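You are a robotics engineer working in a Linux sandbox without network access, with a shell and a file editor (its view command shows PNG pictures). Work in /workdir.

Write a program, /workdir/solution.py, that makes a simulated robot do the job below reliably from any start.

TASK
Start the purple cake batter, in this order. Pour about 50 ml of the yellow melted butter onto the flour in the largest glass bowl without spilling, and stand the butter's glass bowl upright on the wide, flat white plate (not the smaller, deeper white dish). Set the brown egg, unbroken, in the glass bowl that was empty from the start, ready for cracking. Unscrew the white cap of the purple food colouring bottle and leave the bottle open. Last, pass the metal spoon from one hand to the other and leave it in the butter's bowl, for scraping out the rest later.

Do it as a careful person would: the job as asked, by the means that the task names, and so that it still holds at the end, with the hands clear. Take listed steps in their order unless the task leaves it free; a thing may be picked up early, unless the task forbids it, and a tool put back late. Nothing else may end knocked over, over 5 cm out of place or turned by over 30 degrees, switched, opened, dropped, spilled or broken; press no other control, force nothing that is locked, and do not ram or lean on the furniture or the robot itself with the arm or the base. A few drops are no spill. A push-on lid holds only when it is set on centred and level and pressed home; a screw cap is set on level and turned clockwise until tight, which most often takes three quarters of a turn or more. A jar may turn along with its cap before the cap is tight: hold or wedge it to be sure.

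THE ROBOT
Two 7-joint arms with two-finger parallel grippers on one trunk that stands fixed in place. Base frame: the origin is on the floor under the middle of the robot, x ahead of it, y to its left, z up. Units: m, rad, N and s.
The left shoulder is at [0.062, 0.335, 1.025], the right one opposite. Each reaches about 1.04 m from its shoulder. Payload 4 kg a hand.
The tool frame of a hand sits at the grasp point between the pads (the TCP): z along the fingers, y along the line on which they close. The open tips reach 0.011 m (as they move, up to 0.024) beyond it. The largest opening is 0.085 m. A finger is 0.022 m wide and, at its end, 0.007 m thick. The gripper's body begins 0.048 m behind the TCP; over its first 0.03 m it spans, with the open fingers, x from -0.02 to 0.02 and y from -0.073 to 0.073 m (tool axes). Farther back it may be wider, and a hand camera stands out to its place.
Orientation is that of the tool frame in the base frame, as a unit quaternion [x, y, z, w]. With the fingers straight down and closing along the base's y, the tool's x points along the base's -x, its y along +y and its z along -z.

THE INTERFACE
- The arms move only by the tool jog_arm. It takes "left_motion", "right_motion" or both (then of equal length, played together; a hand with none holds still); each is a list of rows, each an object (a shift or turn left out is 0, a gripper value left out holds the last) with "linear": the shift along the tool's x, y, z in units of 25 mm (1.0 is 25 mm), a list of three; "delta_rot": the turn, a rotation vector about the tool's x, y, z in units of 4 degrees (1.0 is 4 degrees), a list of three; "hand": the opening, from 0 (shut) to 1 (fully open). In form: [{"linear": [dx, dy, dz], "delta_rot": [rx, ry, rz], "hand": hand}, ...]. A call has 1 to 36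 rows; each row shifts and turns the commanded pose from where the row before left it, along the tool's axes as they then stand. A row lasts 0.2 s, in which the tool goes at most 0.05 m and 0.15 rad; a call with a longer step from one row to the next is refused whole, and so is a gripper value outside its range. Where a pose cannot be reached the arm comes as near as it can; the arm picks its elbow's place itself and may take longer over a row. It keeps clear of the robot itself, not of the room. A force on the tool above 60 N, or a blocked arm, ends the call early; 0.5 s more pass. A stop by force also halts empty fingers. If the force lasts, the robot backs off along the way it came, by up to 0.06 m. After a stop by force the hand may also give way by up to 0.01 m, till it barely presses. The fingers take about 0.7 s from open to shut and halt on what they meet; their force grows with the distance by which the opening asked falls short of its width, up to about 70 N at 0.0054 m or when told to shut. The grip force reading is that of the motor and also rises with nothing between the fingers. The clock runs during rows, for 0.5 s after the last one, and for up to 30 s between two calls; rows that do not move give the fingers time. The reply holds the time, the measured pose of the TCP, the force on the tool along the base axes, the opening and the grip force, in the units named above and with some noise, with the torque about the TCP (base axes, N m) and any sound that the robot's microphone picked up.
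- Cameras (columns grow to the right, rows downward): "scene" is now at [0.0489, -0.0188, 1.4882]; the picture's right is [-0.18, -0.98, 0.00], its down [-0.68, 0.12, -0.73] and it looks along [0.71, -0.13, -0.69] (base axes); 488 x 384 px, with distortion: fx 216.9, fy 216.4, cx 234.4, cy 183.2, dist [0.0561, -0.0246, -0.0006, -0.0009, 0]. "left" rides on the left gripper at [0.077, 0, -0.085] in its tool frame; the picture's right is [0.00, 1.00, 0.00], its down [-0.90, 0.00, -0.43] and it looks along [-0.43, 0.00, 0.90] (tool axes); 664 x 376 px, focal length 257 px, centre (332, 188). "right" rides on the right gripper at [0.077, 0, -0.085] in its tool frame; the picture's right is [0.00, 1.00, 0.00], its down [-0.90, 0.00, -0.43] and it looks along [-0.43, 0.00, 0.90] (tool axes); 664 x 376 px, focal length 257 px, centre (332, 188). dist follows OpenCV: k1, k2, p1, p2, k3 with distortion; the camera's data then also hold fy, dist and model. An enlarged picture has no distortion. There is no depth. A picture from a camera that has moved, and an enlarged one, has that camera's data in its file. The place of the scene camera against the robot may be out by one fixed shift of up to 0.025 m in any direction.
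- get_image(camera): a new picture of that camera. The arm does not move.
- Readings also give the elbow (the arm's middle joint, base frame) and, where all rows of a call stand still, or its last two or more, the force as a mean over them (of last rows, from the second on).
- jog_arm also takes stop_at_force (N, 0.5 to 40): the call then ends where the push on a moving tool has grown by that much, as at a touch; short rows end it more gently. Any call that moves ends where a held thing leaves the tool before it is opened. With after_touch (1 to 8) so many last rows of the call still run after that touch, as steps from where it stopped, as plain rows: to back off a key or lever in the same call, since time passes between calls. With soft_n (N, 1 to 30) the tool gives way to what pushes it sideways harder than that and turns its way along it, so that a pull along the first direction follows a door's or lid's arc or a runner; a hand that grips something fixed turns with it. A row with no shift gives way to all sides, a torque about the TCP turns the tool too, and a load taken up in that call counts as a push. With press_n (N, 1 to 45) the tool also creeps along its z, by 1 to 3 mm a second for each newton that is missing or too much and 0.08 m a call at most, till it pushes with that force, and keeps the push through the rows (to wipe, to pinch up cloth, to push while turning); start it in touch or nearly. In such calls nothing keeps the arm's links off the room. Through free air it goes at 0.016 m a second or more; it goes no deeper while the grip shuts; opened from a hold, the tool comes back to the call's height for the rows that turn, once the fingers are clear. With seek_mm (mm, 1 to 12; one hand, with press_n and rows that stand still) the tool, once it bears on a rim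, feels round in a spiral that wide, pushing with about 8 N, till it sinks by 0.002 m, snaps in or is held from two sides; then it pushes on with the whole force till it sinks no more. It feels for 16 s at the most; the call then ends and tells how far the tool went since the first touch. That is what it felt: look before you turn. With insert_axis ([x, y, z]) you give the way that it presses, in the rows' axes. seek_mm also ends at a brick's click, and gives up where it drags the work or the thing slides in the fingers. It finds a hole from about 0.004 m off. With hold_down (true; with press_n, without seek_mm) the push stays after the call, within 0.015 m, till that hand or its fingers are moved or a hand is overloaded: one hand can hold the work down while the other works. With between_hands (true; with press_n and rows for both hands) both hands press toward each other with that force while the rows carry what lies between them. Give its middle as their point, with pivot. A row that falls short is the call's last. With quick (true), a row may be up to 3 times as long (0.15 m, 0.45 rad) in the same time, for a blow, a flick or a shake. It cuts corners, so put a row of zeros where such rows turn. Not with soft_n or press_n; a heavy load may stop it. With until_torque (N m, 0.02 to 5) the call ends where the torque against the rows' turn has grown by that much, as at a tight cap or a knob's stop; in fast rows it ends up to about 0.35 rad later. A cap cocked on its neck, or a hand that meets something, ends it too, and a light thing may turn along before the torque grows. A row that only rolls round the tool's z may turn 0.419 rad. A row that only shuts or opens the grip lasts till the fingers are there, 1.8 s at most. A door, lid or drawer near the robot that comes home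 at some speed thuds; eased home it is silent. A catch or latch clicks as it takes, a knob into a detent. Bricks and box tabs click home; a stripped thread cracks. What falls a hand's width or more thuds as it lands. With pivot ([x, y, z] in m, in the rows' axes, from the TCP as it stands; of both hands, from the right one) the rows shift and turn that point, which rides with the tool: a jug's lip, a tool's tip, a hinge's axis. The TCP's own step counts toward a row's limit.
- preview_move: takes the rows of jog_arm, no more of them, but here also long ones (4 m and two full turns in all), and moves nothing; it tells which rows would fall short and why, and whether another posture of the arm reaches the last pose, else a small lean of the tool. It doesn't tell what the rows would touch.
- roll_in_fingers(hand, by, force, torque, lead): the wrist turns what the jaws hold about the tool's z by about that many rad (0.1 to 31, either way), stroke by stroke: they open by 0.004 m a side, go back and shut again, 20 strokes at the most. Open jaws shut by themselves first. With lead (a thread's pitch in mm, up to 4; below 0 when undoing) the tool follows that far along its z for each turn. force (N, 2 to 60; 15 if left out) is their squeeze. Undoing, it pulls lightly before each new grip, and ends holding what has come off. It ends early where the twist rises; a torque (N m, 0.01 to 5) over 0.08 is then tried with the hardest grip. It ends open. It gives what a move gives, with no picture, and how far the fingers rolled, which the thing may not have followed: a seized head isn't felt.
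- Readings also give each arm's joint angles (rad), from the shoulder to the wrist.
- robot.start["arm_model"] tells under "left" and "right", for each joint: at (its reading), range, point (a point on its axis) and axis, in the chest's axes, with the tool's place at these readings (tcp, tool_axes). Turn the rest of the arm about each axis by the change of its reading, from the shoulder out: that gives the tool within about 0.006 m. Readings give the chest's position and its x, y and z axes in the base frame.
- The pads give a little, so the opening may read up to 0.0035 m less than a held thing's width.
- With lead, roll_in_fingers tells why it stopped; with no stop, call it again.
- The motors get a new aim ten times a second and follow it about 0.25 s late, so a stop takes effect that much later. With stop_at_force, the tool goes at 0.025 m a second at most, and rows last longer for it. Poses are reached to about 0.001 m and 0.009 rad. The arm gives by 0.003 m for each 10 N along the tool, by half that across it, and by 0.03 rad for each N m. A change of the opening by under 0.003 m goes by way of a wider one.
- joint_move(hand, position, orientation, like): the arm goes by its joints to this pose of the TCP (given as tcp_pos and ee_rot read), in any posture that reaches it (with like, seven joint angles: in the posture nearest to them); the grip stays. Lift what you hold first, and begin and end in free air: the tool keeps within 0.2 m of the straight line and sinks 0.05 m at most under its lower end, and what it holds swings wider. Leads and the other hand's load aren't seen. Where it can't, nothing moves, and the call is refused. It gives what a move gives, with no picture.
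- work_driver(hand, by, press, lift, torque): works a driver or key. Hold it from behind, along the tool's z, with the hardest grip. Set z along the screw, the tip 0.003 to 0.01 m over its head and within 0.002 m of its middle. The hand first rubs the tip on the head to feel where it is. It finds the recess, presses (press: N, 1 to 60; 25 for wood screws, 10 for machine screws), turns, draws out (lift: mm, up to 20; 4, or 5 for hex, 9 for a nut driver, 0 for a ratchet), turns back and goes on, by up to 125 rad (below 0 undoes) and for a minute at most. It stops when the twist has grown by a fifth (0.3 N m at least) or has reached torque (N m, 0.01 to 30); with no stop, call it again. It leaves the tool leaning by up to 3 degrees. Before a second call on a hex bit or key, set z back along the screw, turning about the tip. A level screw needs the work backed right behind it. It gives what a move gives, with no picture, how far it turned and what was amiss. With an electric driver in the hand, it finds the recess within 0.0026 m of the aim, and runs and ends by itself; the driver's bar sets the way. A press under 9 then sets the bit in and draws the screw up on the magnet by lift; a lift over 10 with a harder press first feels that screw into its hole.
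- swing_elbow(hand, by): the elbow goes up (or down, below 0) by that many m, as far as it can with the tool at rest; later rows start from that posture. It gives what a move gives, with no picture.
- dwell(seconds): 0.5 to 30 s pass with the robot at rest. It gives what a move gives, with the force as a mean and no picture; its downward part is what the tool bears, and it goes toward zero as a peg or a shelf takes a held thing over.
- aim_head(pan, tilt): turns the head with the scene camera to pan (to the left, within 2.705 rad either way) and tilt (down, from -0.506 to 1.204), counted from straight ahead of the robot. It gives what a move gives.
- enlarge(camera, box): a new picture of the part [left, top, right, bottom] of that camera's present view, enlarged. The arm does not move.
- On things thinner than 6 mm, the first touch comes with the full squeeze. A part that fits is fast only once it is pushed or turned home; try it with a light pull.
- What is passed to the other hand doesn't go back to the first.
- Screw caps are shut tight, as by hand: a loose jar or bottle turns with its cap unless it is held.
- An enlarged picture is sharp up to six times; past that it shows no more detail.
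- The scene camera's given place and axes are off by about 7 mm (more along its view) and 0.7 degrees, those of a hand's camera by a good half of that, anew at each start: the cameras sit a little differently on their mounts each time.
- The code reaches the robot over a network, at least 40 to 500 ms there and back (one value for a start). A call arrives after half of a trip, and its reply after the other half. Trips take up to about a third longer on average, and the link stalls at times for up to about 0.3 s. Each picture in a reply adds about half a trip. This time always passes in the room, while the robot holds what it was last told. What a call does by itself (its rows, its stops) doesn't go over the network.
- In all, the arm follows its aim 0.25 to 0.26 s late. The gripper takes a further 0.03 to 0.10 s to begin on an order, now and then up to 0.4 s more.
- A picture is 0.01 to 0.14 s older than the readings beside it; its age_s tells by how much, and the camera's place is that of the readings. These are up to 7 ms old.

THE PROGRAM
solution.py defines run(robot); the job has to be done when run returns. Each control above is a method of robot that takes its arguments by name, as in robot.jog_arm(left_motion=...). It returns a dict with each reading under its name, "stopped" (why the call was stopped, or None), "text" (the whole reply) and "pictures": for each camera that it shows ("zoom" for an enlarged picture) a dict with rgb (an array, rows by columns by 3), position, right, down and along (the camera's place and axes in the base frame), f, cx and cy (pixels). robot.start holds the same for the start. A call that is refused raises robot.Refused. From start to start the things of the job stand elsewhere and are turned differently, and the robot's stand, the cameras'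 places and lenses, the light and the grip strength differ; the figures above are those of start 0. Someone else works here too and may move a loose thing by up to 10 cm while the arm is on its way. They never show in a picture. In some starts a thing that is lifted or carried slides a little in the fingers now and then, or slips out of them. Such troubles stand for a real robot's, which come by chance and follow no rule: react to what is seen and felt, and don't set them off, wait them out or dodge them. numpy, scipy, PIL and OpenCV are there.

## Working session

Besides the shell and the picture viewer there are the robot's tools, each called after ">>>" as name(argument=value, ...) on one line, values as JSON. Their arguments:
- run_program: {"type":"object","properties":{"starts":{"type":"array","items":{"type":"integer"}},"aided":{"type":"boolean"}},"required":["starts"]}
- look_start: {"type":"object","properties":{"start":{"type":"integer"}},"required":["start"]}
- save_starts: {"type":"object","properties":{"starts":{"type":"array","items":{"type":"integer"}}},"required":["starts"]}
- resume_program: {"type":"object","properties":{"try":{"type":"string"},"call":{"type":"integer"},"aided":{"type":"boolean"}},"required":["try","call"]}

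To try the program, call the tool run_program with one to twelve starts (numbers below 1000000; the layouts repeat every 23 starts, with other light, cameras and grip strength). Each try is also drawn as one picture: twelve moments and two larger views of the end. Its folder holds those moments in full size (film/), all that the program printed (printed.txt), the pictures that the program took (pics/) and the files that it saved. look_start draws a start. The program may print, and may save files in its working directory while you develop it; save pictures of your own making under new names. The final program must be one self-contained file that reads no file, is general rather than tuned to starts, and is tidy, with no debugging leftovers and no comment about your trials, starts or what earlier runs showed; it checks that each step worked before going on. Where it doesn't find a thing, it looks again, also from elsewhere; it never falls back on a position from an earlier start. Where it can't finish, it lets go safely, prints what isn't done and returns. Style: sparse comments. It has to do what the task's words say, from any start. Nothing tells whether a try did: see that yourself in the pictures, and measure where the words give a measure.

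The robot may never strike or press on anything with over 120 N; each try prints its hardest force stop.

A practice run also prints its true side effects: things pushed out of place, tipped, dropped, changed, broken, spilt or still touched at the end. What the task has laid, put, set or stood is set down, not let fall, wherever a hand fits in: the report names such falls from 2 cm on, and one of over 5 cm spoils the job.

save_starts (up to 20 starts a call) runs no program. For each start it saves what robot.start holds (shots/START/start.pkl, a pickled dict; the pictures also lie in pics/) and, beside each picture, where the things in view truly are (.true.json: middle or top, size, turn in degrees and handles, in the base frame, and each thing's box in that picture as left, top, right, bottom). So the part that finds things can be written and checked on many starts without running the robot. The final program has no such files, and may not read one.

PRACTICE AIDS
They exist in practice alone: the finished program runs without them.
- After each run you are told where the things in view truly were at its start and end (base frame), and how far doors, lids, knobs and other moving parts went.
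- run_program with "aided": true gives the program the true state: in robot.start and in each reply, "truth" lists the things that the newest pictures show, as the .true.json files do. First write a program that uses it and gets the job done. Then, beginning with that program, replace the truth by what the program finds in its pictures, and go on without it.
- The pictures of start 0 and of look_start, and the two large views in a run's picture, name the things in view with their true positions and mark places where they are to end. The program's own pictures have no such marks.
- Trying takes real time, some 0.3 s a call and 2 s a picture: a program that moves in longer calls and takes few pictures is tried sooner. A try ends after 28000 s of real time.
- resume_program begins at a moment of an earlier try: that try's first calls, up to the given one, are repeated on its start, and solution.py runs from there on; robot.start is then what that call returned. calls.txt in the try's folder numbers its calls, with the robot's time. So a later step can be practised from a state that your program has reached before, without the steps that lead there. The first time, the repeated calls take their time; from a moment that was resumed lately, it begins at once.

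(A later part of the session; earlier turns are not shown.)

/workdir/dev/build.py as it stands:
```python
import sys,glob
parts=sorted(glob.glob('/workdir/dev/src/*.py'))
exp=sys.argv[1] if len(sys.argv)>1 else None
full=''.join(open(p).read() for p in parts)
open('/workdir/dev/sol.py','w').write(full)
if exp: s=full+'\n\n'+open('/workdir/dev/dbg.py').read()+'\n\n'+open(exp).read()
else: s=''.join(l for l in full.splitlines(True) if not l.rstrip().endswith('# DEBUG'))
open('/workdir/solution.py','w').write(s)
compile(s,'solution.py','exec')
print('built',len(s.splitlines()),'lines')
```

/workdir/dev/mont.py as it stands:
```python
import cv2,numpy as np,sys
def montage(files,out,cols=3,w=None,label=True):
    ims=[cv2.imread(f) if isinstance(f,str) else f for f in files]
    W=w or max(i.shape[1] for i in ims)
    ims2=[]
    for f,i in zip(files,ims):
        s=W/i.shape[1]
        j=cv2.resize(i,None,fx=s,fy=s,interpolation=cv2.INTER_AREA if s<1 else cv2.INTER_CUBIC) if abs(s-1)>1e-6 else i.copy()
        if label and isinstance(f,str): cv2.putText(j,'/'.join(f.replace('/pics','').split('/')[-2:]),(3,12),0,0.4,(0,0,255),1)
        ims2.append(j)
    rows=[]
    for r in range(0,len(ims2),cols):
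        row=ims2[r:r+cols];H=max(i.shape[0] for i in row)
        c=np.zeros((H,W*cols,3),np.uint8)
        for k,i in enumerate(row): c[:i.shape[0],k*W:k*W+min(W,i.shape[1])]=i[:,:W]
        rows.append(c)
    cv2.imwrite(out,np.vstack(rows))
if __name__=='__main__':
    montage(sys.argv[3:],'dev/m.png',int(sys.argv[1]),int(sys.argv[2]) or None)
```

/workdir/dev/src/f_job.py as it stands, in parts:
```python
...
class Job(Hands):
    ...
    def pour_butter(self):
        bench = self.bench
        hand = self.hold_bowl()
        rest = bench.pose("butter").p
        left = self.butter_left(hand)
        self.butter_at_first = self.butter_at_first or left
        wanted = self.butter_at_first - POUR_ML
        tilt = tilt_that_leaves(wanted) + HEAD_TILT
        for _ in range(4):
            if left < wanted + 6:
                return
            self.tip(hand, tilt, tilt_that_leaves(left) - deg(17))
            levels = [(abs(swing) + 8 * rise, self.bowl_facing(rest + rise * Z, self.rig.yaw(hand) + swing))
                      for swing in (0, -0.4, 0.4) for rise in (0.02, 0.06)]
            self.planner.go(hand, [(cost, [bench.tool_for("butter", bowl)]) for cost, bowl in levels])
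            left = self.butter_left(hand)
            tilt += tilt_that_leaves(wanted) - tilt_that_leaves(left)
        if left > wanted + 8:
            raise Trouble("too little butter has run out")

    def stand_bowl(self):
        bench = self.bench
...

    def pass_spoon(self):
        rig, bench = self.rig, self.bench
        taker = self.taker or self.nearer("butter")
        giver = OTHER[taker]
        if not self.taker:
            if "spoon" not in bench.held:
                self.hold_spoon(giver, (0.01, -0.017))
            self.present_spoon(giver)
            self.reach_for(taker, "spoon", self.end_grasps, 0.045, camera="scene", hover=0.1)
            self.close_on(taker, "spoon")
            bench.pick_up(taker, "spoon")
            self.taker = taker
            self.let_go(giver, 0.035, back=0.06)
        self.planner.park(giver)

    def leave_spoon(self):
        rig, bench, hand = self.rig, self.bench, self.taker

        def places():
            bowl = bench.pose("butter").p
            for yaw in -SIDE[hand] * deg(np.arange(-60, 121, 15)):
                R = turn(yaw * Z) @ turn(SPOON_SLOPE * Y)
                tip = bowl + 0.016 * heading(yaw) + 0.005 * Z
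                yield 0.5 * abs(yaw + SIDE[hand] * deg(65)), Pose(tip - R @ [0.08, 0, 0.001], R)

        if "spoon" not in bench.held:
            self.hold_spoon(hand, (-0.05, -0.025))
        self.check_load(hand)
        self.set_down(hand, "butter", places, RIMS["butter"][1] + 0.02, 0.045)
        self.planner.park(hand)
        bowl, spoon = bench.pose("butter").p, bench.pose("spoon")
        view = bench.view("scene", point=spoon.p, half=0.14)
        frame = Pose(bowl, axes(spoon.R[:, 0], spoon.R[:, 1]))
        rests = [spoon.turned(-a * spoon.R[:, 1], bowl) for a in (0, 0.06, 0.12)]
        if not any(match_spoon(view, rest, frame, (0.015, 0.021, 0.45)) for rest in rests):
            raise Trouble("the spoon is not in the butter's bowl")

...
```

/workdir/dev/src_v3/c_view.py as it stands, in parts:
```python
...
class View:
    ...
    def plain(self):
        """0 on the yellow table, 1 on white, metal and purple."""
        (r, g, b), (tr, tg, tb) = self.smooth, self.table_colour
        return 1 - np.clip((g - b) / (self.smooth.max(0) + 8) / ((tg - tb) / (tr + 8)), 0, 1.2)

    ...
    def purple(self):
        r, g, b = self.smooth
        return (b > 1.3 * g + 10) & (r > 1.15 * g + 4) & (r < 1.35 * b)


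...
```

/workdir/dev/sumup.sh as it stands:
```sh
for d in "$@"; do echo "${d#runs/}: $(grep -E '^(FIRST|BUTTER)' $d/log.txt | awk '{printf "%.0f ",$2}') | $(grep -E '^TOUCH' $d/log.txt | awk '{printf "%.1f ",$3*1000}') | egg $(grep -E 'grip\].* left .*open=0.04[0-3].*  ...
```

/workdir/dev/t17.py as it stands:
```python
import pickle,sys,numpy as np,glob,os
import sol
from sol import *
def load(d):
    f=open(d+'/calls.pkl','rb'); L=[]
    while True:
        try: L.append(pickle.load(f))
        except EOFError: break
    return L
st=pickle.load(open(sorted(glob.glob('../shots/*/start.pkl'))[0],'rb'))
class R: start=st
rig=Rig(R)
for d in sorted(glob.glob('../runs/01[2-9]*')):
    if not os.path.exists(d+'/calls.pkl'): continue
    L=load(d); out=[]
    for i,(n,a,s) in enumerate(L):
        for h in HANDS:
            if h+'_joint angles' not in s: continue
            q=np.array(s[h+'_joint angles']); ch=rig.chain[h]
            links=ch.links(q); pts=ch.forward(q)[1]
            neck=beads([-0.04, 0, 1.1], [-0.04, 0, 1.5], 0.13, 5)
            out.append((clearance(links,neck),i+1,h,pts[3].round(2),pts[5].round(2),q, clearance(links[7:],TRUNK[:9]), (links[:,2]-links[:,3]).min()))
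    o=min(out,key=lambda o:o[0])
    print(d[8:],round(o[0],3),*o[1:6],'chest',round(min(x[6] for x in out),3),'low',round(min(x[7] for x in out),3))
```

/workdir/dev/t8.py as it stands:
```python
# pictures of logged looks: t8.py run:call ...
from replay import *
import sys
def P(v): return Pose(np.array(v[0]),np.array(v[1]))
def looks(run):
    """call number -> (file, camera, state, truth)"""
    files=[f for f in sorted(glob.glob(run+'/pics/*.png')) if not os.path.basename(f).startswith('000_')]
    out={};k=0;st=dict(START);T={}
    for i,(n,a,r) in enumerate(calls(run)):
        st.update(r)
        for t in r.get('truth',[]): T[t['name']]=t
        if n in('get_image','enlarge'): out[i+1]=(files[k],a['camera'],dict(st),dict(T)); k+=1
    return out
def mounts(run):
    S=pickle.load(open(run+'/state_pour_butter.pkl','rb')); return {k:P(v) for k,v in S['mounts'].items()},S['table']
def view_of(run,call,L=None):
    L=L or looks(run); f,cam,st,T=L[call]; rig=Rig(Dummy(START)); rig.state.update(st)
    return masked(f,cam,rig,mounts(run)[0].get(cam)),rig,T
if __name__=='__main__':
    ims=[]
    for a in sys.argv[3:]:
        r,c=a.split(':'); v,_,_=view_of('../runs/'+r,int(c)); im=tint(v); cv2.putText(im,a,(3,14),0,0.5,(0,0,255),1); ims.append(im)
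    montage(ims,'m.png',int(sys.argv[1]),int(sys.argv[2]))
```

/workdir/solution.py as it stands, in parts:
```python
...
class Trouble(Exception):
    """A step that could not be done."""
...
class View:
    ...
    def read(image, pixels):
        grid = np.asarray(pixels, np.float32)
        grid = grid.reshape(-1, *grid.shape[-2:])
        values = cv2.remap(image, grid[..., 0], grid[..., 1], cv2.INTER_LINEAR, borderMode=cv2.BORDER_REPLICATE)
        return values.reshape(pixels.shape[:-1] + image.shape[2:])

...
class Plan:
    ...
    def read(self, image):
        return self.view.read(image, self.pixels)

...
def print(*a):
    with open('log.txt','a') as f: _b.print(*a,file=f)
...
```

>>> run_program(starts=[1771,1772,1773,1774,1775,1776,1777,1778,1779,1780,1781,1782], aided=true)

```text
start 1771: the program ran to its end; ended at 339 s after 168 calls; force stops 0; side effects: none; picture: runs/016_start1771/film.png
truly, at the start (base frame, m): glass butter bowl middle [0.72, -0.375, 0.878], turned -65.0 degrees; large glass mixing bowl middle [0.823, -0.092, 0.895], turned 104.0 degrees; side plate middle [0.488, -0.359, 0.86], turned -71.0 degrees; egg middle [0.562, 0.322, 0.878], turned -130.0 degrees; spare glass bowl middle [0.664, 0.166, 0.88], turned 97.0 degrees; food colouring bottle middle [0.543, 0.071, 0.898], turned -150.0 degrees; spoon middle [0.42, -0.106, 0.859], turned 4.0 degrees; bottle cap middle [0.543, 0.071, 0.941], turned -150.0 degrees
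truly, at the end (base frame, m): glass butter bowl middle [0.489, -0.359, 0.885], turned -59.0 degrees; large glass mixing bowl middle [0.823, -0.092, 0.895], turned 104.0 degrees; side plate middle [0.488, -0.359, 0.86], turned -71.0 degrees; egg middle [0.667, 0.178, 0.881], turned -134.0 degrees; spare glass bowl middle [0.664, 0.166, 0.88], turned 97.0 degrees; food colouring bottle middle [0.544, 0.071, 0.898], turned -151.0 degrees; spoon middle [0.463, -0.402, 0.907], turned 63.0 degrees
truly, parts that move: kitchen scale tare button slides from 0 (shut) to 2 (open) mm: -0 at the start, -0 to -0 on the way, -0 at the end; fast button slides from 0 (shut) to 3 (open) mm: -0 at the start, -0 to -0 on the way, -0 at the end; slow button slides from 0 (shut) to 3 (open) mm: -0 at the start, -0 to -0 on the way, -0 at the end; kitchen timer dial turns from 0 (shut) to 355 (open) degrees: 0 at the start, 0 to 0 on the way, 0 at the end

start 1772: the program ran to its end; ended at 331 s after 176 calls; force stops 0; side effects: none; picture: runs/016_start1772/film.png
truly, at the start (base frame, m): glass butter bowl middle [0.733, -0.361, 0.878], turned 156.0 degrees; large glass mixing bowl middle [0.8, 0.001, 0.895], turned -90.0 degrees; side plate middle [0.499, -0.426, 0.86], turned -15.0 degrees; egg middle [0.551, 0.297, 0.878], turned -4.0 degrees; spare glass bowl middle [0.745, 0.395, 0.88], turned -94.0 degrees; food colouring bottle middle [0.649, 0.06, 0.898], turned -39.0 degrees; spoon middle [0.419, -0.093, 0.859], turned -3.0 degrees; bottle cap middle [0.649, 0.06, 0.941], turned -39.0 degrees
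truly, at the end (base frame, m): glass butter bowl middle [0.498, -0.428, 0.885], turned 167.0 degrees; large glass mixing bowl middle [0.8, 0.001, 0.895], turned -90.0 degrees; side plate middle [0.499, -0.426, 0.86], turned -15.0 degrees; egg middle [0.774, 0.386, 0.877], turned -20.0 degrees; spare glass bowl middle [0.746, 0.395, 0.88], turned -94.0 degrees; food colouring bottle middle [0.634, 0.069, 0.898], turned -39.0 degrees; spoon middle [0.474, -0.471, 0.907], turned 63.0 degrees
truly, parts that move: kitchen scale tare button slides from 0 (shut) to 2 (open) mm: -0 at the start, -0 to -0 on the way, -0 at the end; fast button slides from 0 (shut) to 3 (open) mm: -0 at the start, -0 to -0 on the way, -0 at the end; slow button slides from 0 (shut) to 3 (open) mm: -0 at the start, -0 to -0 on the way, -0 at the end; kitchen timer dial turns from 0 (shut) to 355 (open) degrees: 0 at the start, 0 to 0 on the way, 0 at the end

start 1773: the program ran to its end; ended at 324 s after 172 calls; force stops 0; side effects: none; picture: runs/016_start1773/film.png
truly, at the start (base frame, m): glass butter bowl middle [0.771, -0.227, 0.878], turned -49.0 degrees; large glass mixing bowl middle [0.83, -0.027, 0.895], turned -1.0 degrees; side plate middle [0.497, -0.279, 0.86], turned 5.0 degrees; egg middle [0.452, 0.02, 0.878], turned -113.0 degrees; spare glass bowl middle [0.665, 0.305, 0.88], turned 38.0 degrees; food colouring bottle middle [0.62, -0.079, 0.898], turned 10.0 degrees; spoon middle [0.475, 0.197, 0.859], turned -132.0 degrees; bottle cap middle [0.62, -0.079, 0.941], turned 10.0 degrees
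truly, at the end (base frame, m): glass butter bowl middle [0.498, -0.276, 0.885], turned -35.0 degrees; large glass mixing bowl middle [0.83, -0.027, 0.895], turned -1.0 degrees; side plate middle [0.497, -0.279, 0.86], turned 5.0 degrees; egg middle [0.66, 0.336, 0.878], turned -141.0 degrees; spare glass bowl middle [0.665, 0.305, 0.88], turned 38.0 degrees; food colouring bottle middle [0.62, -0.08, 0.898], turned 10.0 degrees; spoon middle [0.469, -0.317, 0.907], turned 62.0 degrees
truly, parts that move: kitchen scale tare button slides from 0 (shut) to 2 (open) mm: -0 at the start, -0 to -0 on the way, -0 at the end; kitchen timer dial turns from 0 (shut) to 355 (open) degrees: 0 at the start, 0 to 0 on the way, 0 at the end

start 1774: the program ran to its end; ended at 331 s after 169 calls; force stops 0; side effects: none; picture: runs/016_start1774/film.png
truly, at the start (base frame, m): glass butter bowl middle [0.74, -0.199, 0.878], turned 48.0 degrees; large glass mixing bowl middle [0.8, 0.001, 0.895], turned -90.0 degrees; side plate middle [0.468, -0.31, 0.86], turned -10.0 degrees; egg middle [0.532, 0.022, 0.878], turned 106.0 degrees; spare glass bowl middle [0.668, 0.344, 0.88], turned 57.0 degrees; food colouring bottle middle [0.566, 0.116, 0.898], turned -168.0 degrees; spoon middle [0.434, -0.051, 0.859], turned -77.0 degrees; bottle cap middle [0.566, 0.116, 0.941], turned -168.0 degrees
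truly, at the end (base frame, m): glass butter bowl middle [0.472, -0.312, 0.885], turned 61.0 degrees; large glass mixing bowl middle [0.8, 0.001, 0.895], turned -90.0 degrees; side plate middle [0.468, -0.31, 0.86], turned -10.0 degrees; egg middle [0.693, 0.325, 0.877], turned 80.0 degrees; spare glass bowl middle [0.669, 0.343, 0.88], turned 57.0 degrees; food colouring bottle middle [0.567, 0.116, 0.898], turned -167.0 degrees; spoon middle [0.448, -0.355, 0.907], turned 61.0 degrees
truly, parts that move: kitchen scale tare button slides from 0 (shut) to 2 (open) mm: -0 at the start, -0 to -0 on the way, -0 at the end; kitchen timer dial turns from 0 (shut) to 355 (open) degrees: 0 at the start, 0 to 0 on the way, 0 at the end

start 1775: the program ran to its end; ended at 391 s after 177 calls; force stops 0; side effects: none; picture: runs/016_start1775/film.png
truly, at the start (base frame, m): glass butter bowl middle [0.688, -0.314, 0.878], turned 53.0 degrees; large glass mixing bowl middle [0.72, -0.079, 0.895], turned 84.0 degrees; side plate middle [0.44, -0.371, 0.86], turned -169.0 degrees; egg middle [0.328, 0.066, 0.878], turned 102.0 degrees; spare glass bowl middle [0.608, 0.333, 0.88], turned 4.0 degrees; food colouring bottle middle [0.574, -0.13, 0.898], turned -41.0 degrees; spoon middle [0.479, -0.022, 0.859], turned 112.0 degrees; bottle cap middle [0.574, -0.13, 0.941], turned -41.0 degrees
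truly, at the end (base frame, m): glass butter bowl middle [0.444, -0.372, 0.885], turned 88.0 degrees; large glass mixing bowl middle [0.72, -0.079, 0.895], turned 84.0 degrees; side plate middle [0.44, -0.371, 0.86], turned -169.0 degrees; egg middle [0.618, 0.362, 0.877], turned 135.0 degrees; spare glass bowl middle [0.608, 0.333, 0.88], turned 4.0 degrees; food colouring bottle middle [0.573, -0.132, 0.898], turned -41.0 degrees; spoon middle [0.419, -0.414, 0.907], turned 63.0 degrees; kitchen scale middle [0.705, 0.61, 0.859], turned -90.0 degrees
truly, parts that move: kitchen scale tare button slides from 0 (shut) to 2 (open) mm: -0 at the start, -0 to -0 on the way, -0 at the end; fast button slides from 0 (shut) to 3 (open) mm: -0 at the start, -0 to -0 on the way, -0 at the end; slow button slides from 0 (shut) to 3 (open) mm: -0 at the start, -0 to -0 on the way, -0 at the end; kitchen timer dial turns from 0 (shut) to 355 (open) degrees: 0 at the start, 0 to 0 on the way, 0 at the end

start 1776: the program ran to its end; ended at 331 s after 177 calls; force stops 0; side effects: none; picture: runs/016_start1776/film.png
truly, at the start (base frame, m): glass butter bowl middle [0.79, -0.253, 0.878], turned 100.0 degrees; large glass mixing bowl middle [0.794, 0.022, 0.895], turned -9.0 degrees; side plate middle [0.461, -0.428, 0.86], turned 44.0 degrees; egg middle [0.426, 0.432, 0.878], turned -131.0 degrees; spare glass bowl middle [0.613, 0.425, 0.88], turned 145.0 degrees; food colouring bottle middle [0.663, -0.237, 0.898], turned -70.0 degrees; spoon middle [0.57, -0.027, 0.859], turned -124.0 degrees
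truly, at the end (base frame, m): glass butter bowl middle [0.464, -0.43, 0.885], turned 103.0 degrees; large glass mixing bowl middle [0.794, 0.022, 0.895], turned -9.0 degrees; side plate middle [0.461, -0.428, 0.86], turned 44.0 degrees; egg middle [0.618, 0.456, 0.878], turned -151.0 degrees; spare glass bowl middle [0.613, 0.425, 0.88], turned 145.0 degrees; food colouring bottle middle [0.662, -0.24, 0.898], turned -73.0 degrees; spoon middle [0.43, -0.467, 0.907], turned 49.0 degrees
truly, parts that move: kitchen scale tare button slides from 0 (shut) to 2 (open) mm: -0 at the start, -0 to -0 on the way, -0 at the end; kitchen timer dial turns from 0 (shut) to 355 (open) degrees: 0 at the start, 0 to 0 on the way, 0 at the end; fast button slides from 0 (shut) to 3 (open) mm: -0 at the start, -0 to -0 on the way, -0 at the end; slow button slides from 0 (shut) to 3 (open) mm: -0 at the start, -0 to -0 on the way, -0 at the end

start 1777: the program ran to its end; ended at 305 s after 169 calls; force stops 0; side effects: none; picture: runs/016_start1777/film.png
truly, at the start (base frame, m): glass butter bowl middle [0.668, -0.196, 0.878], turned 179.0 degrees; large glass mixing bowl middle [0.713, -0.002, 0.895], turned -97.0 degrees; side plate middle [0.432, -0.416, 0.86], turned 25.0 degrees; egg middle [0.507, 0.127, 0.878], turned 137.0 degrees; spare glass bowl middle [0.571, 0.384, 0.88], turned -171.0 degrees; food colouring bottle middle [0.476, -0.007, 0.898], turned 129.0 degrees; spoon middle [0.402, 0.008, 0.859], turned 98.0 degrees; bottle cap middle [0.476, -0.007, 0.941], turned 129.0 degrees
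truly, at the end (base frame, m): glass butter bowl middle [0.433, -0.42, 0.885], turned -164.0 degrees; large glass mixing bowl middle [0.713, -0.002, 0.895], turned -97.0 degrees; side plate middle [0.432, -0.416, 0.86], turned 25.0 degrees; egg middle [0.596, 0.365, 0.878], turned 128.0 degrees; spare glass bowl middle [0.572, 0.384, 0.88], turned -171.0 degrees; food colouring bottle middle [0.475, -0.007, 0.898], turned 131.0 degrees; spoon middle [0.399, -0.457, 0.907], turned 50.0 degrees; kitchen scale middle [0.705, 0.71, 0.859], turned -90.0 degrees
truly, parts that move: kitchen scale tare button slides from 0 (shut) to 2 (open) mm: -0 at the start, -0 to -0 on the way, -0 at the end; fast button slides from 0 (shut) to 3 (open) mm: -0 at the start, -0 to -0 on the way, -0 at the end; slow button slides from 0 (shut) to 3 (open) mm: -0 at the start, -0 to -0 on the way, -0 at the end; kitchen timer dial turns from 0 (shut) to 355 (open) degrees: 0 at the start, 0 to 0 on the way, 0 at the end

start 1778: the program ran to its end; ended at 328 s after 169 calls; force stops 0; side effects: none; picture: runs/016_start1778/film.png
truly, at the start (base frame, m): glass butter bowl middle [0.799, -0.241, 0.878], turned -169.0 degrees; large glass mixing bowl middle [0.833, -0.024, 0.895], turned 4.0 degrees; side plate middle [0.551, -0.433, 0.86], turned -1.0 degrees; egg middle [0.504, 0.195, 0.878], turned -80.0 degrees; spare glass bowl middle [0.677, 0.365, 0.88], turned -97.0 degrees; food colouring bottle middle [0.642, 0.073, 0.898], turned 105.0 degrees; spoon middle [0.523, -0.016, 0.859], turned -45.0 degrees; bottle cap middle [0.642, 0.073, 0.941], turned 105.0 degrees
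truly, at the end (base frame, m): glass butter bowl middle [0.551, -0.433, 0.885], turned -152.0 degrees; large glass mixing bowl middle [0.833, -0.024, 0.895], turned 4.0 degrees; side plate middle [0.551, -0.433, 0.86], turned -1.0 degrees; egg middle [0.654, 0.386, 0.878], turned -91.0 degrees; spare glass bowl middle [0.677, 0.365, 0.88], turned -97.0 degrees; food colouring bottle middle [0.643, 0.072, 0.898], turned 105.0 degrees; spoon middle [0.526, -0.476, 0.907], turned 63.0 degrees
truly, parts that move: kitchen scale tare button slides from 0 (shut) to 2 (open) mm: -0 at the start, -0 to -0 on the way, -0 at the end; kitchen timer dial turns from 0 (shut) to 355 (open) degrees: 0 at the start, 0 to 0 on the way, 0 at the end; slow button slides from 0 (shut) to 3 (open) mm: -0 at the start, -0 to -0 on the way, -0 at the end; fast button slides from 0 (shut) to 3 (open) mm: -0 at the start, -0 to -0 on the way, -0 at the end

start 1779: the program ran to its end; ended at 330 s after 174 calls; force stops 0; side effects: none; picture: runs/016_start1779/film.png
truly, at the start (base frame, m): glass butter bowl middle [0.684, -0.199, 0.878], turned 108.0 degrees; large glass mixing bowl middle [0.744, 0.021, 0.895], turned 78.0 degrees; side plate middle [0.416, -0.362, 0.86], turned 155.0 degrees; egg middle [0.405, 0.467, 0.878], turned 16.0 degrees; spare glass bowl middle [0.604, 0.32, 0.88], turned -68.0 degrees; food colouring bottle middle [0.39, -0.03, 0.898], turned 23.0 degrees; spoon middle [0.408, 0.133, 0.859], turned 87.0 degrees; bottle cap middle [0.39, -0.03, 0.941], turned 23.0 degrees
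truly, at the end (base frame, m): glass butter bowl middle [0.42, -0.365, 0.885], turned 121.0 degrees; large glass mixing bowl middle [0.744, 0.021, 0.895], turned 78.0 degrees; side plate middle [0.416, -0.362, 0.86], turned 155.0 degrees; egg middle [0.579, 0.303, 0.878], turned -30.0 degrees; spare glass bowl middle [0.603, 0.32, 0.88], turned -68.0 degrees; food colouring bottle middle [0.388, -0.03, 0.898], turned 20.0 degrees; spoon middle [0.392, -0.406, 0.907], turned 62.0 degrees; kitchen scale middle [0.705, 0.71, 0.859], turned -90.0 degrees
truly, parts that move: kitchen scale tare button slides from 0 (shut) to 2 (open) mm: -0 at the start, -0 to -0 on the way, -0 at the end; fast button slides from 0 (shut) to 3 (open) mm: -0 at the start, -0 to -0 on the way, -0 at the end; slow button slides from 0 (shut) to 3 (open) mm: -0 at the start, -0 to -0 on the way, -0 at the end; kitchen timer dial turns from 0 (shut) to 355 (open) degrees: 0 at the start, 0 to 0 on the way, 0 at the end

start 1780: the program ran to its end; ended at 349 s after 179 calls; force stops 0; side effects: none; picture: runs/016_start1780/film.png
truly, at the start (base frame, m): glass butter bowl middle [0.716, -0.361, 0.878], turned 179.0 degrees; large glass mixing bowl middle [0.807, -0.094, 0.895], turned 1.0 degrees; side plate middle [0.437, -0.265, 0.86], turned 93.0 degrees; egg middle [0.574, -0.021, 0.878], turned -68.0 degrees; spare glass bowl middle [0.679, 0.194, 0.88], turned -16.0 degrees; food colouring bottle middle [0.648, 0.029, 0.898], turned -162.0 degrees; spoon middle [0.426, -0.053, 0.859], turned -152.0 degrees; bottle cap middle [0.648, 0.029, 0.941], turned -162.0 degrees
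truly, at the end (base frame, m): glass butter bowl middle [0.437, -0.264, 0.885], turned -166.0 degrees; large glass mixing bowl middle [0.807, -0.094, 0.895], turned 1.0 degrees; side plate middle [0.437, -0.265, 0.86], turned 93.0 degrees; egg middle [0.655, 0.212, 0.877], turned -105.0 degrees; spare glass bowl middle [0.679, 0.194, 0.88], turned -16.0 degrees; food colouring bottle middle [0.647, 0.03, 0.898], turned -163.0 degrees; spoon middle [0.426, -0.313, 0.907], turned 77.0 degrees
truly, parts that move: kitchen scale tare button slides from 0 (shut) to 2 (open) mm: -0 at the start, -0 to -0 on the way, -0 at the end; fast button slides from 0 (shut) to 3 (open) mm: -0 at the start, -0 to -0 on the way, -0 at the end; slow button slides from 0 (shut) to 3 (open) mm: -0 at the start, -0 to -0 on the way, -0 at the end; kitchen timer dial turns from 0 (shut) to 355 (open) degrees: 0 at the start, 0 to 0 on the way, 0 at the end

start 1781: the program ran to its end; ended at 356 s after 168 calls; force stops 0; side effects: none; picture: runs/016_start1781/film.png
truly, at the start (base frame, m): glass butter bowl middle [0.774, -0.332, 0.878], turned 90.0 degrees; large glass mixing bowl middle [0.809, -0.143, 0.895], turned 91.0 degrees; side plate middle [0.453, -0.474, 0.86], turned 14.0 degrees; egg middle [0.473, 0.269, 0.878], turned -67.0 degrees; spare glass bowl middle [0.681, 0.363, 0.88], turned -29.0 degrees; food colouring bottle middle [0.656, -0.212, 0.898], turned -144.0 degrees; spoon middle [0.546, 0.013, 0.859], turned 150.0 degrees
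truly, at the end (base frame, m): glass butter bowl middle [0.454, -0.475, 0.885], turned 84.0 degrees; large glass mixing bowl middle [0.809, -0.143, 0.895], turned 91.0 degrees; side plate middle [0.453, -0.474, 0.86], turned 14.0 degrees; egg middle [0.69, 0.333, 0.877], turned -104.0 degrees; spare glass bowl middle [0.681, 0.362, 0.88], turned -29.0 degrees; food colouring bottle middle [0.655, -0.212, 0.898], turned -144.0 degrees; spoon middle [0.417, -0.509, 0.907], turned 48.0 degrees
truly, parts that move: kitchen scale tare button slides from 0 (shut) to 2 (open) mm: -0 at the start, -0 to -0 on the way, -0 at the end; fast button slides from 0 (shut) to 3 (open) mm: -0 at the start, -0 to -0 on the way, -0 at the end; slow button slides from 0 (shut) to 3 (open) mm: -0 at the start, -0 to -0 on the way, -0 at the end; kitchen timer dial turns from 0 (shut) to 355 (open) degrees: 0 at the start, 0 to 0 on the way, 0 at the end

start 1782: the program ran to its end; ended at 420 s after 185 calls; force stops 0; side effects: none; picture: runs/016_start1782/film.png
truly, at the start (base frame, m): glass butter bowl middle [0.708, -0.327, 0.878], turned -1.0 degrees; large glass mixing bowl middle [0.827, -0.104, 0.895], turned 13.0 degrees; side plate middle [0.517, -0.344, 0.86], turned 88.0 degrees; egg middle [0.401, 0.113, 0.878], turned -27.0 degrees; spare glass bowl middle [0.632, 0.375, 0.88], turned 24.0 degrees; food colouring bottle middle [0.642, -0.132, 0.898], turned -32.0 degrees; spoon middle [0.561, -0.002, 0.859], turned -92.0 degrees; bottle cap middle [0.642, -0.132, 0.941], turned -32.0 degrees
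truly, at the end (base frame, m): glass butter bowl middle [0.519, -0.347, 0.885], turned -5.0 degrees; large glass mixing bowl middle [0.827, -0.104, 0.895], turned 13.0 degrees; side plate middle [0.517, -0.344, 0.86], turned 88.0 degrees; egg middle [0.603, 0.383, 0.877], turned 17.0 degrees; spare glass bowl middle [0.632, 0.375, 0.88], turned 25.0 degrees; food colouring bottle middle [0.643, -0.132, 0.898], turned -33.0 degrees; spoon middle [0.494, -0.389, 0.907], turned 62.0 degrees
truly, parts that move: kitchen scale tare button slides from 0 (shut) to 2 (open) mm: -0 at the start, -0 to -0 on the way, -0 at the end; fast button slides from 0 (shut) to 3 (open) mm: -0 at the start, -0 to -0 on the way, -0 at the end; slow button slides from 0 (shut) to 3 (open) mm: -0 at the start, -0 to -0 on the way, -0 at the end; kitchen timer dial turns from 0 (shut) to 355 (open) degrees: 0 at the start, 0 to 0 on the way, 0 at the end
```

```bash
cd /workdir; bash dev/sumup.sh runs/016_*; grep -h DOUBT runs/016_*/log.txt; cd dev; sed -i "s#runs/01\[2-9\]\*#runs/01[6-9]*#" t17.py; python3 t17.py
```

```text
016_start1771: 80 79 31  | -0.3 0.7 -0.1 -4.1  | egg 15.4 | All done.; | unseen:  | big:  
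016_start1772: 80 79 31  | -0.7 0.6 -0.5 -3.3  | egg 26.9 | All done.; | unseen: plate/right empty/scene  | big:  
016_start1773: 81 76 27  | 5.1 0.6 -0.5 -4.9  | egg 20.5 | All done.; | unseen: butter/scene  | big:  
016_start1774: 79 80 27  | -1.4 0.4 -0.8 -3.5  | egg 19.8 | All done.; | unseen:  | big:  
016_start1775: 80 72 31  | 1.7 0.6 -0.3 -3.1  | egg 5.9 14.9 | All done.; | unseen: empty/scene  | big:  
016_start1776: 80 82 27  | -0.4 0.5 0.1 -1.2  | egg 18.6 | All done.; | unseen:  | big:  
016_start1777: 78 71 30  | -4.3 0.6 -1.9 -3.2  | egg 12.2 | All done.; | unseen:  | big:  
016_start1778: 80 79 31  | 0.7 0.6 -0.3 -2.9  | egg 21.5 | All done.; | unseen: plate/right butter/scene  | big:  
016_start1779: 79 69 31  | 0.1 0.4 -0.5 -4.2  | egg 19.0 | All done.; | unseen:  | big:  
016_start1780: 80 82 31  | 0.2 0.5 -0.7 -2.4  | egg 21.5 | All done.; | unseen:  | big:  
016_start1781: 78 75 29  | -1.3 0.3 -0.7 -3.8  | egg 24.5 | All done.; | unseen: empty/scene  | big:  
016_start1782: 80 81 31  | -2.3 0.7 -0.7 -2.6  | egg 15.1 | Trying to pass the spoon: the left hand did not arrive: stopped in row 23 (left hand): the held thing left the;All done.; | unseen: empty/scene butter/scene  | big:  
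016_start1771 0.13 141 left [0.27 0.14 1.34] [ 0.43 -0.11  1.23] [ 0.754  0.745 -0.216  1.197  0.159  1.218 -1.044] chest 0.28 low 0.913
016_start1772 0.156 138 left [0.3  0.19 1.34] [ 0.43 -0.09  1.3 ] [ 0.536  0.74  -0.684  1.084  0.449  1.461 -1.082] chest 0.255 low 0.912
016_start1773 0.149 116 right [ 0.31 -0.15  1.31] [ 0.62 -0.08  1.27] [ 0.623  0.819  0.482  0.946 -0.339  1.443 -2.505] chest 0.275 low 0.913
016_start1774 0.162 118 left [0.28 0.23 1.37] [0.57 0.11 1.3 ] [ 0.442  0.62   0.073  1.164 -0.042  1.363 -2.82 ] chest 0.281 low 0.917
016_start1775 0.037 98 left [0.18 0.05 1.32] [0.19 0.01 1.01] [ 1.187  0.791  0.014  2.192 -0.867 -1.18   0.124] chest 0.029 low 0.932
016_start1776 0.047 161 left [0.16 0.11 1.37] [0.44 0.15 1.23] [ 1.176  0.599  1.136  1.81  -1.054  1.241 -1.223] chest 0.131 low 0.914
016_start1777 0.147 10 left [0.03 0.32 1.44] [0.34 0.36 1.47] [-0.463 -0.068 -0.309  1.546 -0.042  1.257  0.054] chest 0.285 low 0.915
016_start1778 0.162 116 left [0.35 0.19 1.3 ] [0.64 0.07 1.27] [ 0.456  0.871  0.117  0.782 -0.089  1.489 -2.813] chest 0.277 low 0.915
016_start1779 0.158 1 right [ 0.1  -0.31  1.44] [ 0.35 -0.15  1.53] [ 0.529  0.096 -0.045  1.192  0.005  1.854  2.567] chest 0.273 low 0.931
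016_start1780 0.158 122 left [0.34 0.18 1.3 ] [0.62 0.04 1.27] [ 0.496  0.855  0.063  0.808 -0.045  1.477 -2.374] chest 0.266 low 0.934
016_start1781 0.076 94 left [0.23 0.05 1.29] [0.34 0.05 0.99] [ 1.037  0.897  0.37   2.042 -0.035 -1.107 -0.291] chest 0.162 low 0.913
016_start1782 0.152 111 right [ 0.33 -0.16  1.3 ] [ 0.64 -0.13  1.27] [ 0.581  0.848  0.641  0.935 -0.468  1.475 -2.349] chest 0.268 low 0.915
```

```bash
cd /workdir; cat dev/t12.py; echo ------; cat dev/t11.py | head -40; grep -n "Trying" -B12 -A12 runs/016_start1782/log.txt | cut -c1-220
```

```text
from t8 import *
import re
def gauge(view,bowl,free):
    rim = bowl.apply(RIMS["butter"][1] * Z)
    def surface(x, wider=0.0): return rim + x * [1, 1, -1], np.interp(x[2], DEPTHS, RADII) + wider
    def contrast(x):
        inner, outer = (view.project(circle(*surface(x, wider))) for wider in (-0.0012, 0.0012))
        return np.mean(np.clip(view.read(view.red, outer) - view.read(view.red, inner), 0, 0.08) * view.shows(outer))
    x = max(np.outer(np.arange(0.02, DEPTHS[-1], 0.0003), Z), key=contrast)
    scale = view.pixel_size(surface(x)[0])
    for reach in (0.004, 0.002):
        outline = view.project(circle(*surface(x)))
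        pixels = edge_points(view, -view.red, 0.025, outline, reach / scale, max(0.0004 / scale, 1))
        if len(pixels) < 30: return None
        fit = least_squares(lambda v: np.append(circle_misses(view, pixels, *surface(v)),(0 if free else 30)*v[:2]), x, loss="cauchy" , f_scale=reach / 8)
        x = fit.x
    return butter_under(x[2])

for run in sys.argv[1:]:
    L=looks(run); M,table=mounts(run); step=''; out=[]
    for l in open(run+'/log.txt'):
        if l.startswith('==='): step=l.split()[1]
        if l.startswith('BUTTER'): out.append('held %.0f'%float(l.split()[1]))
        m=re.search(r'pic(\d+) note (butter|spoon) (\w+) True',l)
        if m and (step=='stand_bowl' and m.group(2)=='butter' or step=='pass_spoon' and m.group(2)=='spoon' and m.group(3)=='scene' and 0):
            v,rig,T=view_of(run,int(m.group(1)),L)
            if rig.opening('right')<0.01: continue
            r=find_bowl(v,'butter',lambda p:table+PLATE_FLOOR,at_height(T[N['butter']]['centre'],table))
            if r: out.append('%s %s/%s'%(m.group(3)[0],*['%.0f'%(gauge(v,r[1],f) or 0) for f in (True,False)]))
    c=max(k for k in L if L[k][1]=='scene'); v,rig,T=view_of(run,c,L)
    r=find_bowl(v,'butter',lambda p:table+PLATE_FLOOR,at_height(T[N['butter']]['centre'],table))
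    if r: out.append('end %s/%s'%tuple('%.0f'%(gauge(v,r[1],f) or 0) for f in (True,False)))
    print(run[8:],' | '.join(out))
------
from t8 import *
import re
def gauge(view,bowl,free):
    rim = bowl.apply(RIMS["butter"][1] * Z)
    def surface(x, wider=0.0): return rim + x * [1, 1, -1], np.interp(x[2], DEPTHS, RADII) + wider
    def contrast(x):
        inner, outer = (view.project(circle(*surface(x, wider))) for wider in (-0.0012, 0.0012))
        return np.mean(np.clip(view.read(view.red, outer) - view.read(view.red, inner), 0, 0.08) * view.shows(outer))
    x = max(np.outer(np.arange(0.02, DEPTHS[-1], 0.0003), Z), key=contrast)
    scale = view.pixel_size(surface(x)[0])
    for reach in (0.004, 0.002):
        outline = view.project(circle(*surface(x)))
        pixels = edge_points(view, -view.red, 0.025, outline, reach / scale, max(0.0004 / scale, 1))
        if len(pixels) < 30: return None
        fit = least_squares(lambda v: np.append(circle_misses(view, pixels, *surface(v)),(0 if free else 30)*v[:2]), x, loss="cauchy" , f_scale=reach / 8)
        x = fit.x
    return butter_under(x[2])
for run in sys.argv[1:]:
    L=looks(run); M,table=mounts(run); step=''; out=[]
    for l in open(run+'/log.txt'):
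        if l.startswith('==='): step=l.split()[1]
        if l.startswith('BUTTER'): out.append('held %.0f'%float(l.split()[1])); break
        m=re.search(r'pic(\d+) note butter (\w+) True',l)
        if m and step=='pour_butter':
            v,rig,T=view_of(run,int(m.group(1)),L)
            if rig.opening('right')<0.01: continue
            r=find_bowl(v,'butter',lambda p:table,at_height(T[N['butter']]['centre'],table))
            out.append('%s %s/%s'%(m.group(2)[0],*['%.0f'%(gauge(v,r[1],f) or 0) for f in (True,False)]))
    print(run[8:],' | '.join(out))
115-  t=310.6 pic133 note spoon scene True at [ 0.5612 -0.0038  0.8592] yaw -91 tilt 0.0 ERR [ 0.2 -1.8  0.2] true [0.561, -0.002, 0.859] yaw -92.0 tilt 0
116-PLAN left 12 5 0.0 1
117-  t=316.7 pic135 note spoon left True at [ 0.5614 -0.004   0.8592] yaw -92 tilt 0.0 ERR [ 0.4 -2.   0.2] true [0.561, -0.002, 0.859] yaw -92.0 tilt 0
118-TAKE spoon 0.12 True 0.0002 0.022
119-  t=319.6 pic137 note spoon left True at [ 0.5615 -0.0038  0.8592] yaw -92 tilt 0.0 ERR [ 0.5 -1.8  0.2] true [0.561, -0.002, 0.859] yaw -92.0 tilt 0
120-TAKE spoon 0.06 True 0.0002 0.002
121-[139 jog] t=325.2 left p=[0.5618, -0.0127, 0.8778] q=[0.227, 1.033, -0.948, 1.075, 0.789, 1.375, 0.571] F=[-0.3, 0.5, 0.6] T=[0.0, 0.01, -0.01] open=0.0348 gf=0.1 stop=None
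122-  t=325.2 pic140 note spoon left True at [ 0.5614 -0.0037  0.8592] yaw -92 tilt 0.0 ERR [ 0.4 -1.7  0.2] true [0.561, -0.002, 0.859] yaw -92.0 tilt 0
123-[141 grip] t=327.7 left p=[0.5618, -0.0126, 0.8779] q=[0.227, 1.033, -0.948, 1.075, 0.789, 1.374, 0.571] F=[0.2, 0.2, -0.1] T=[0.02, 0.0, 0.0] open=0.007 gf=61.9 stop=None
124-[143 grip] t=331.1 right p=[0.3988, -0.6806, 1.1502] q=[-0.628, 0.283, 0.37, 1.229, -0.237, 1.477, 0.675] F=[0.5, -0.1, -1.3] T=[-0.02, 0.01, -0.02] open=0.0453 gf=0.0 stop=None
125-PLAN left 24 4 1.04 4
126-[144 jog] t=337.1 left p=[0.4667, 0.0122, 0.9825] q=[0.113, 0.55, -0.675, 1.485, 0.155, 1.061, -1.304] F=[0.8, -0.8, -0.2] T=[-0.01, -0.01, 0.0] open=0.0001 gf=50.6 stop=stopped in row 23 (left hand): the held thing 
127:Trying to pass the spoon: the left hand did not arrive: stopped in row 23 (left hand): the held thing left the tool; the commanded pose is now the measured one
128-=== recover t=337.1 call 144 02:34:47
129-[145 grip] t=338.8 left p=[0.4667, 0.0119, 0.9825] q=[0.113, 0.552, -0.675, 1.485, 0.155, 1.063, -1.302] F=[1.2, -0.9, -0.3] T=[0.0, 0.02, -0.05] open=0.025 gf=0.1 stop=None
130-[147 grip] t=342.3 right p=[0.3988, -0.6806, 1.1502] q=[-0.628, 0.283, 0.37, 1.229, -0.237, 1.477, 0.675] F=[0.1, 0.5, 0.6] T=[-0.01, 0.0, -0.01] open=0.0699 gf=0.0 stop=None
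131-=== pass_spoon t=342.3 call 147 02:34:57
132-[148 grip] t=343.9 left p=[0.4669, 0.0295, 1.0498] q=[0.073, 0.478, -0.689, 1.367, 0.103, 1.248, -1.258] F=[-0.2, 0.7, -0.2] T=[0.04, -0.01, -0.03] open=0.0347 gf=0.1 stop=None
133-  t=343.9 pic149 note spoon scene True at [0.4582 0.0038 0.8592] yaw 10 tilt 0.0 ERR [2.2 0.8 0.2] true [0.456, 0.003, 0.859] yaw 10.0 tilt 4
134-PLAN left 12 4 0.5 1
135-  t=347.0 pic151 note spoon left True at [0.459  0.0035 0.8592] yaw 10 tilt 0.0 ERR [3.  0.5 0.2] true [0.456, 0.003, 0.859] yaw 10.0 tilt 4
136-TAKE spoon 0.12 True 0.0008 0.004
137-  t=349.9 pic153 note spoon left True at [0.459  0.0035 0.8592] yaw 10 tilt 0.0 ERR [3.  0.5 0.2] true [0.456, 0.003, 0.859] yaw 10.0 tilt 4
138-TAKE spoon 0.06 True 0.0 0.003
139-[155 jog] t=355.9 left p=[0.4693, 0.0051, 0.8772] q=[0.319, 0.75, -0.614, 1.47, 0.466, 1.066, -1.211] F=[0.7, 0.6, -0.2] T=[-0.03, -0.03, 0.02] open=0.0347 gf=0.1 stop=None
```

```bash
cd /workdir/dev; python3 t12.py ../runs/016_start17* 2>&1 | tail -14; cd ..; python3 dev/mont.py 4 480 $(for d in runs/016_*; do ls $d/film/11_*; done)
```

```text
016_start1771 held 79 | held 31 | r 29/29 | end 35/33
016_start1772 held 79 | held 31 | r 29/30 | end 32/32
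016_start1773 held 76 | held 27 | r 30/29 | end 33/33
016_start1774 held 80 | held 27 | r 29/28 | end 35/33
016_start1775 held 72 | held 31 | r 31/31 | end 33/32
016_start1776 held 82 | held 27 | r 31/31 | end 34/33
016_start1777 held 71 | held 30 | r 29/29 | end 32/31
016_start1778 held 79 | held 31 | r 31/31 | end 36/33
016_start1779 held 69 | held 31 | r 29/29 | end 34/33
016_start1780 held 82 | held 31 | r 31/31 | end 36/34
016_start1781 held 75 | held 29 | r 28/28 | end 31/29
016_start1782 held 81 | held 31 | r 30/30 | end 36/33
```

View /workdir/dev/m.png

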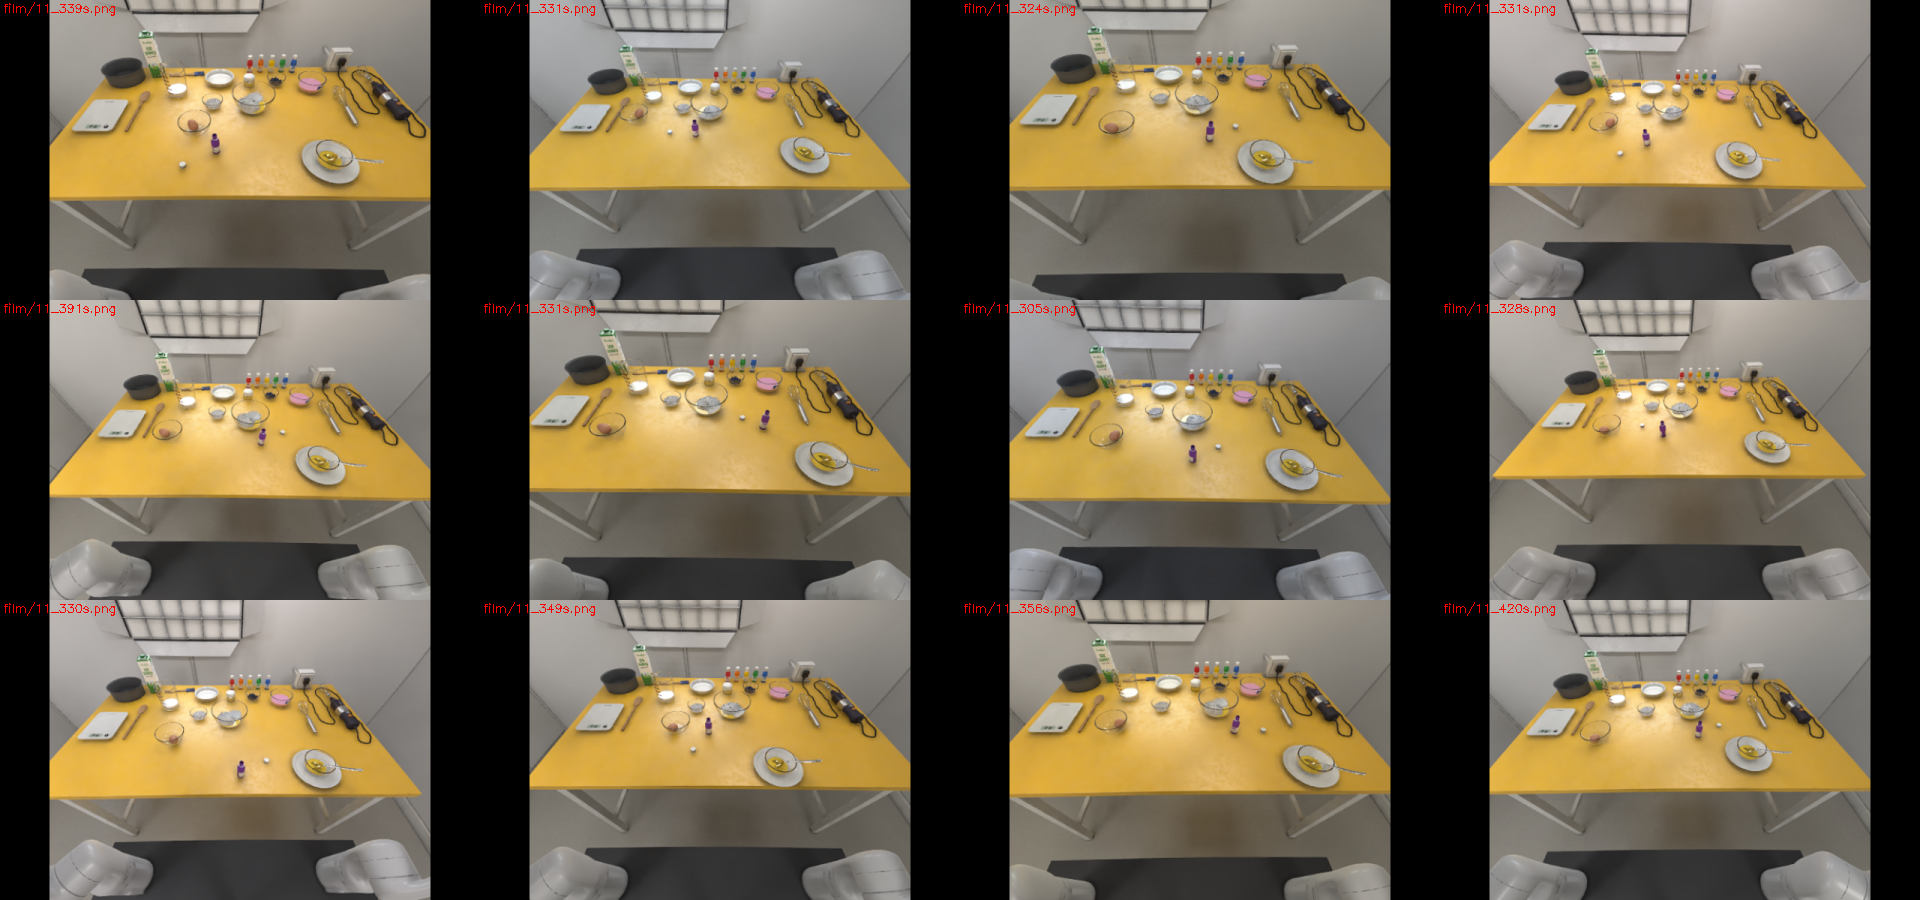

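```bash
cd /workdir/dev; cp -r src src_v4; python3 - <<'E'
def sub(f,a,b,n=1):
    s=open(f).read(); assert s.count(a)==n,(f,a,s.count(a)); open(f,'w').write(s.replace(a,b))
f='src/f_job.py'
sub(f,"""            if left < wanted + 6:
                return
""","""            if left < wanted + 6:
                break
""")
sub(f,"""            raise Trouble("too little butter has run out")
""","""            raise Trouble("too little butter has run out")
        print(f"Poured about {self.butter_at_first - left:.0f} ml of butter.")
""")
E
python3 build.py; python3 mock.py 0 | cut -c1-120; cd ..; grep -n "DEBUG\|print(\|open(\|truth\|pickle" solution.py; grep -n "#" solution.py; python3 - <<'E'
import ast,re,collections
s=open('/workdir/solution.py').read(); t=ast.parse(s)
names=collections.Counter(re.findall(r'[A-Za-z_][A-Za-z_0-9]*',s))
for n in ast.walk(t):
    if isinstance(n,(ast.FunctionDef,ast.ClassDef)) and names[n.name]<2: print('unused def',n.name)
for n in t.body:
    if isinstance(n,ast.Assign):
        for x in ast.walk(n.targets[0]):
            if isinstance(x,ast.Name) and names[x.id]<2: print('unused const',x.id)
for f in ast.walk(t):
    if isinstance(f,ast.FunctionDef):
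        st={x.id for x in ast.walk(f) if isinstance(x,ast.Name) and isinstance(x.ctx,ast.Store)}|{a.arg for a in f.args.args}
        ld={x.id for x in ast.walk(f) if isinstance(x,ast.Name) and isinstance(x.ctx,ast.Load)}
        u=st-ld-{'_','self'}
        if u: print('unused local',f.name,u)
E
```

```text
built 1792 lines
0 None sim 251 cpu 6 swings 2 near 0.135 ('left', 200) r0.11 r0.65 r0.3 r0.0 r0.05 l0.0 l0.06 l0.15 r0.56 l-1.34 l4.32 l
1499:        print(f"Poured about {self.butter_at_first - left:.0f} ml of butter.")
1616:    def bottle_is_open(self):
1629:        if self.bottle_home is None or not self.bottle_is_open():
1649:            if not self.bottle_is_open():
1760:                print(f"The {hand} hand could not be cleared: {trouble}")
1772:                print(f"Trying to {title}: {trouble}")
1786:                print("Not done:", "; ".join(title for title, _ in steps[done:]))
1788:        print("All done.")
24:# ---------------------------------------------------------------- geometry
223:# ---------------------------------------------------------------- the robot
334:# ---------------------------------------------------------------- pictures
583:# ---------------------------------------------------------------- the things
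589:# Inside the butter's bowl: depth under the rim, and radius there.
599:# Along the spoon, half its width there, and the height of its edge as it lies.
909:# ---------------------------------------------------------------- keeping track of the things
1051:# ---------------------------------------------------------------- finding a way
1175:# ---------------------------------------------------------------- handling
1295:                # The fingers now hide much of the thing, so one doubt about each place is enough.
1390:# ---------------------------------------------------------------- the job
1406:    # The butter
1517:    # The egg
1545:            # An egg on its end topples at a touch from one side, so both fingers meet it in one move.
1555:    # The bottle
1652:    # The spoon
1723:    # The whole
unused def __matmul__
unused local plain {'r'}
unused local pass_spoon {'rig'}
unused local leave_spoon {'rig'}
```

```bash
cd /workdir/dev; python3 - <<'E'
def sub(f,a,b,n=1):
    s=open(f).read(); assert s.count(a)==n,(f,a,s.count(a)); open(f,'w').write(s.replace(a,b))
sub('src/f_job.py','''    def pass_spoon(self):
        rig, bench = self.rig, self.bench
''','''    def pass_spoon(self):
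        bench = self.bench
''')
sub('src/f_job.py',"rig, bench, hand = self.rig, self.bench, self.taker","bench, hand = self.bench, self.taker")
sub('src/c_view.py','''metal and purple."""
        (r, g, b), ''','''metal and purple."""
        (_, g, b), ''')
E
python3 build.py; python3 mock.py 3 | cut -c1-220; cd ..; md5sum solution.py; tail -5 solution.py; grep -c DEBUG solution.py
```

```text
built 1792 lines
3 None sim 252 cpu 9 swings 1 near 0.166 ('right', 140) r0.0 r0.4 r0.25 r0.0 r0.05 l0.2 l0.3 l0.37 r1.22 l-2.86 l4.32 l0.09 r0.77 l0.0 l0.69 r0.0 l0.0 r0.19 r0.05 []
4580b1b900976de8726d812167e76548  solution.py
        print("All done.")


def run(robot):
    Job(robot).do()
0
```

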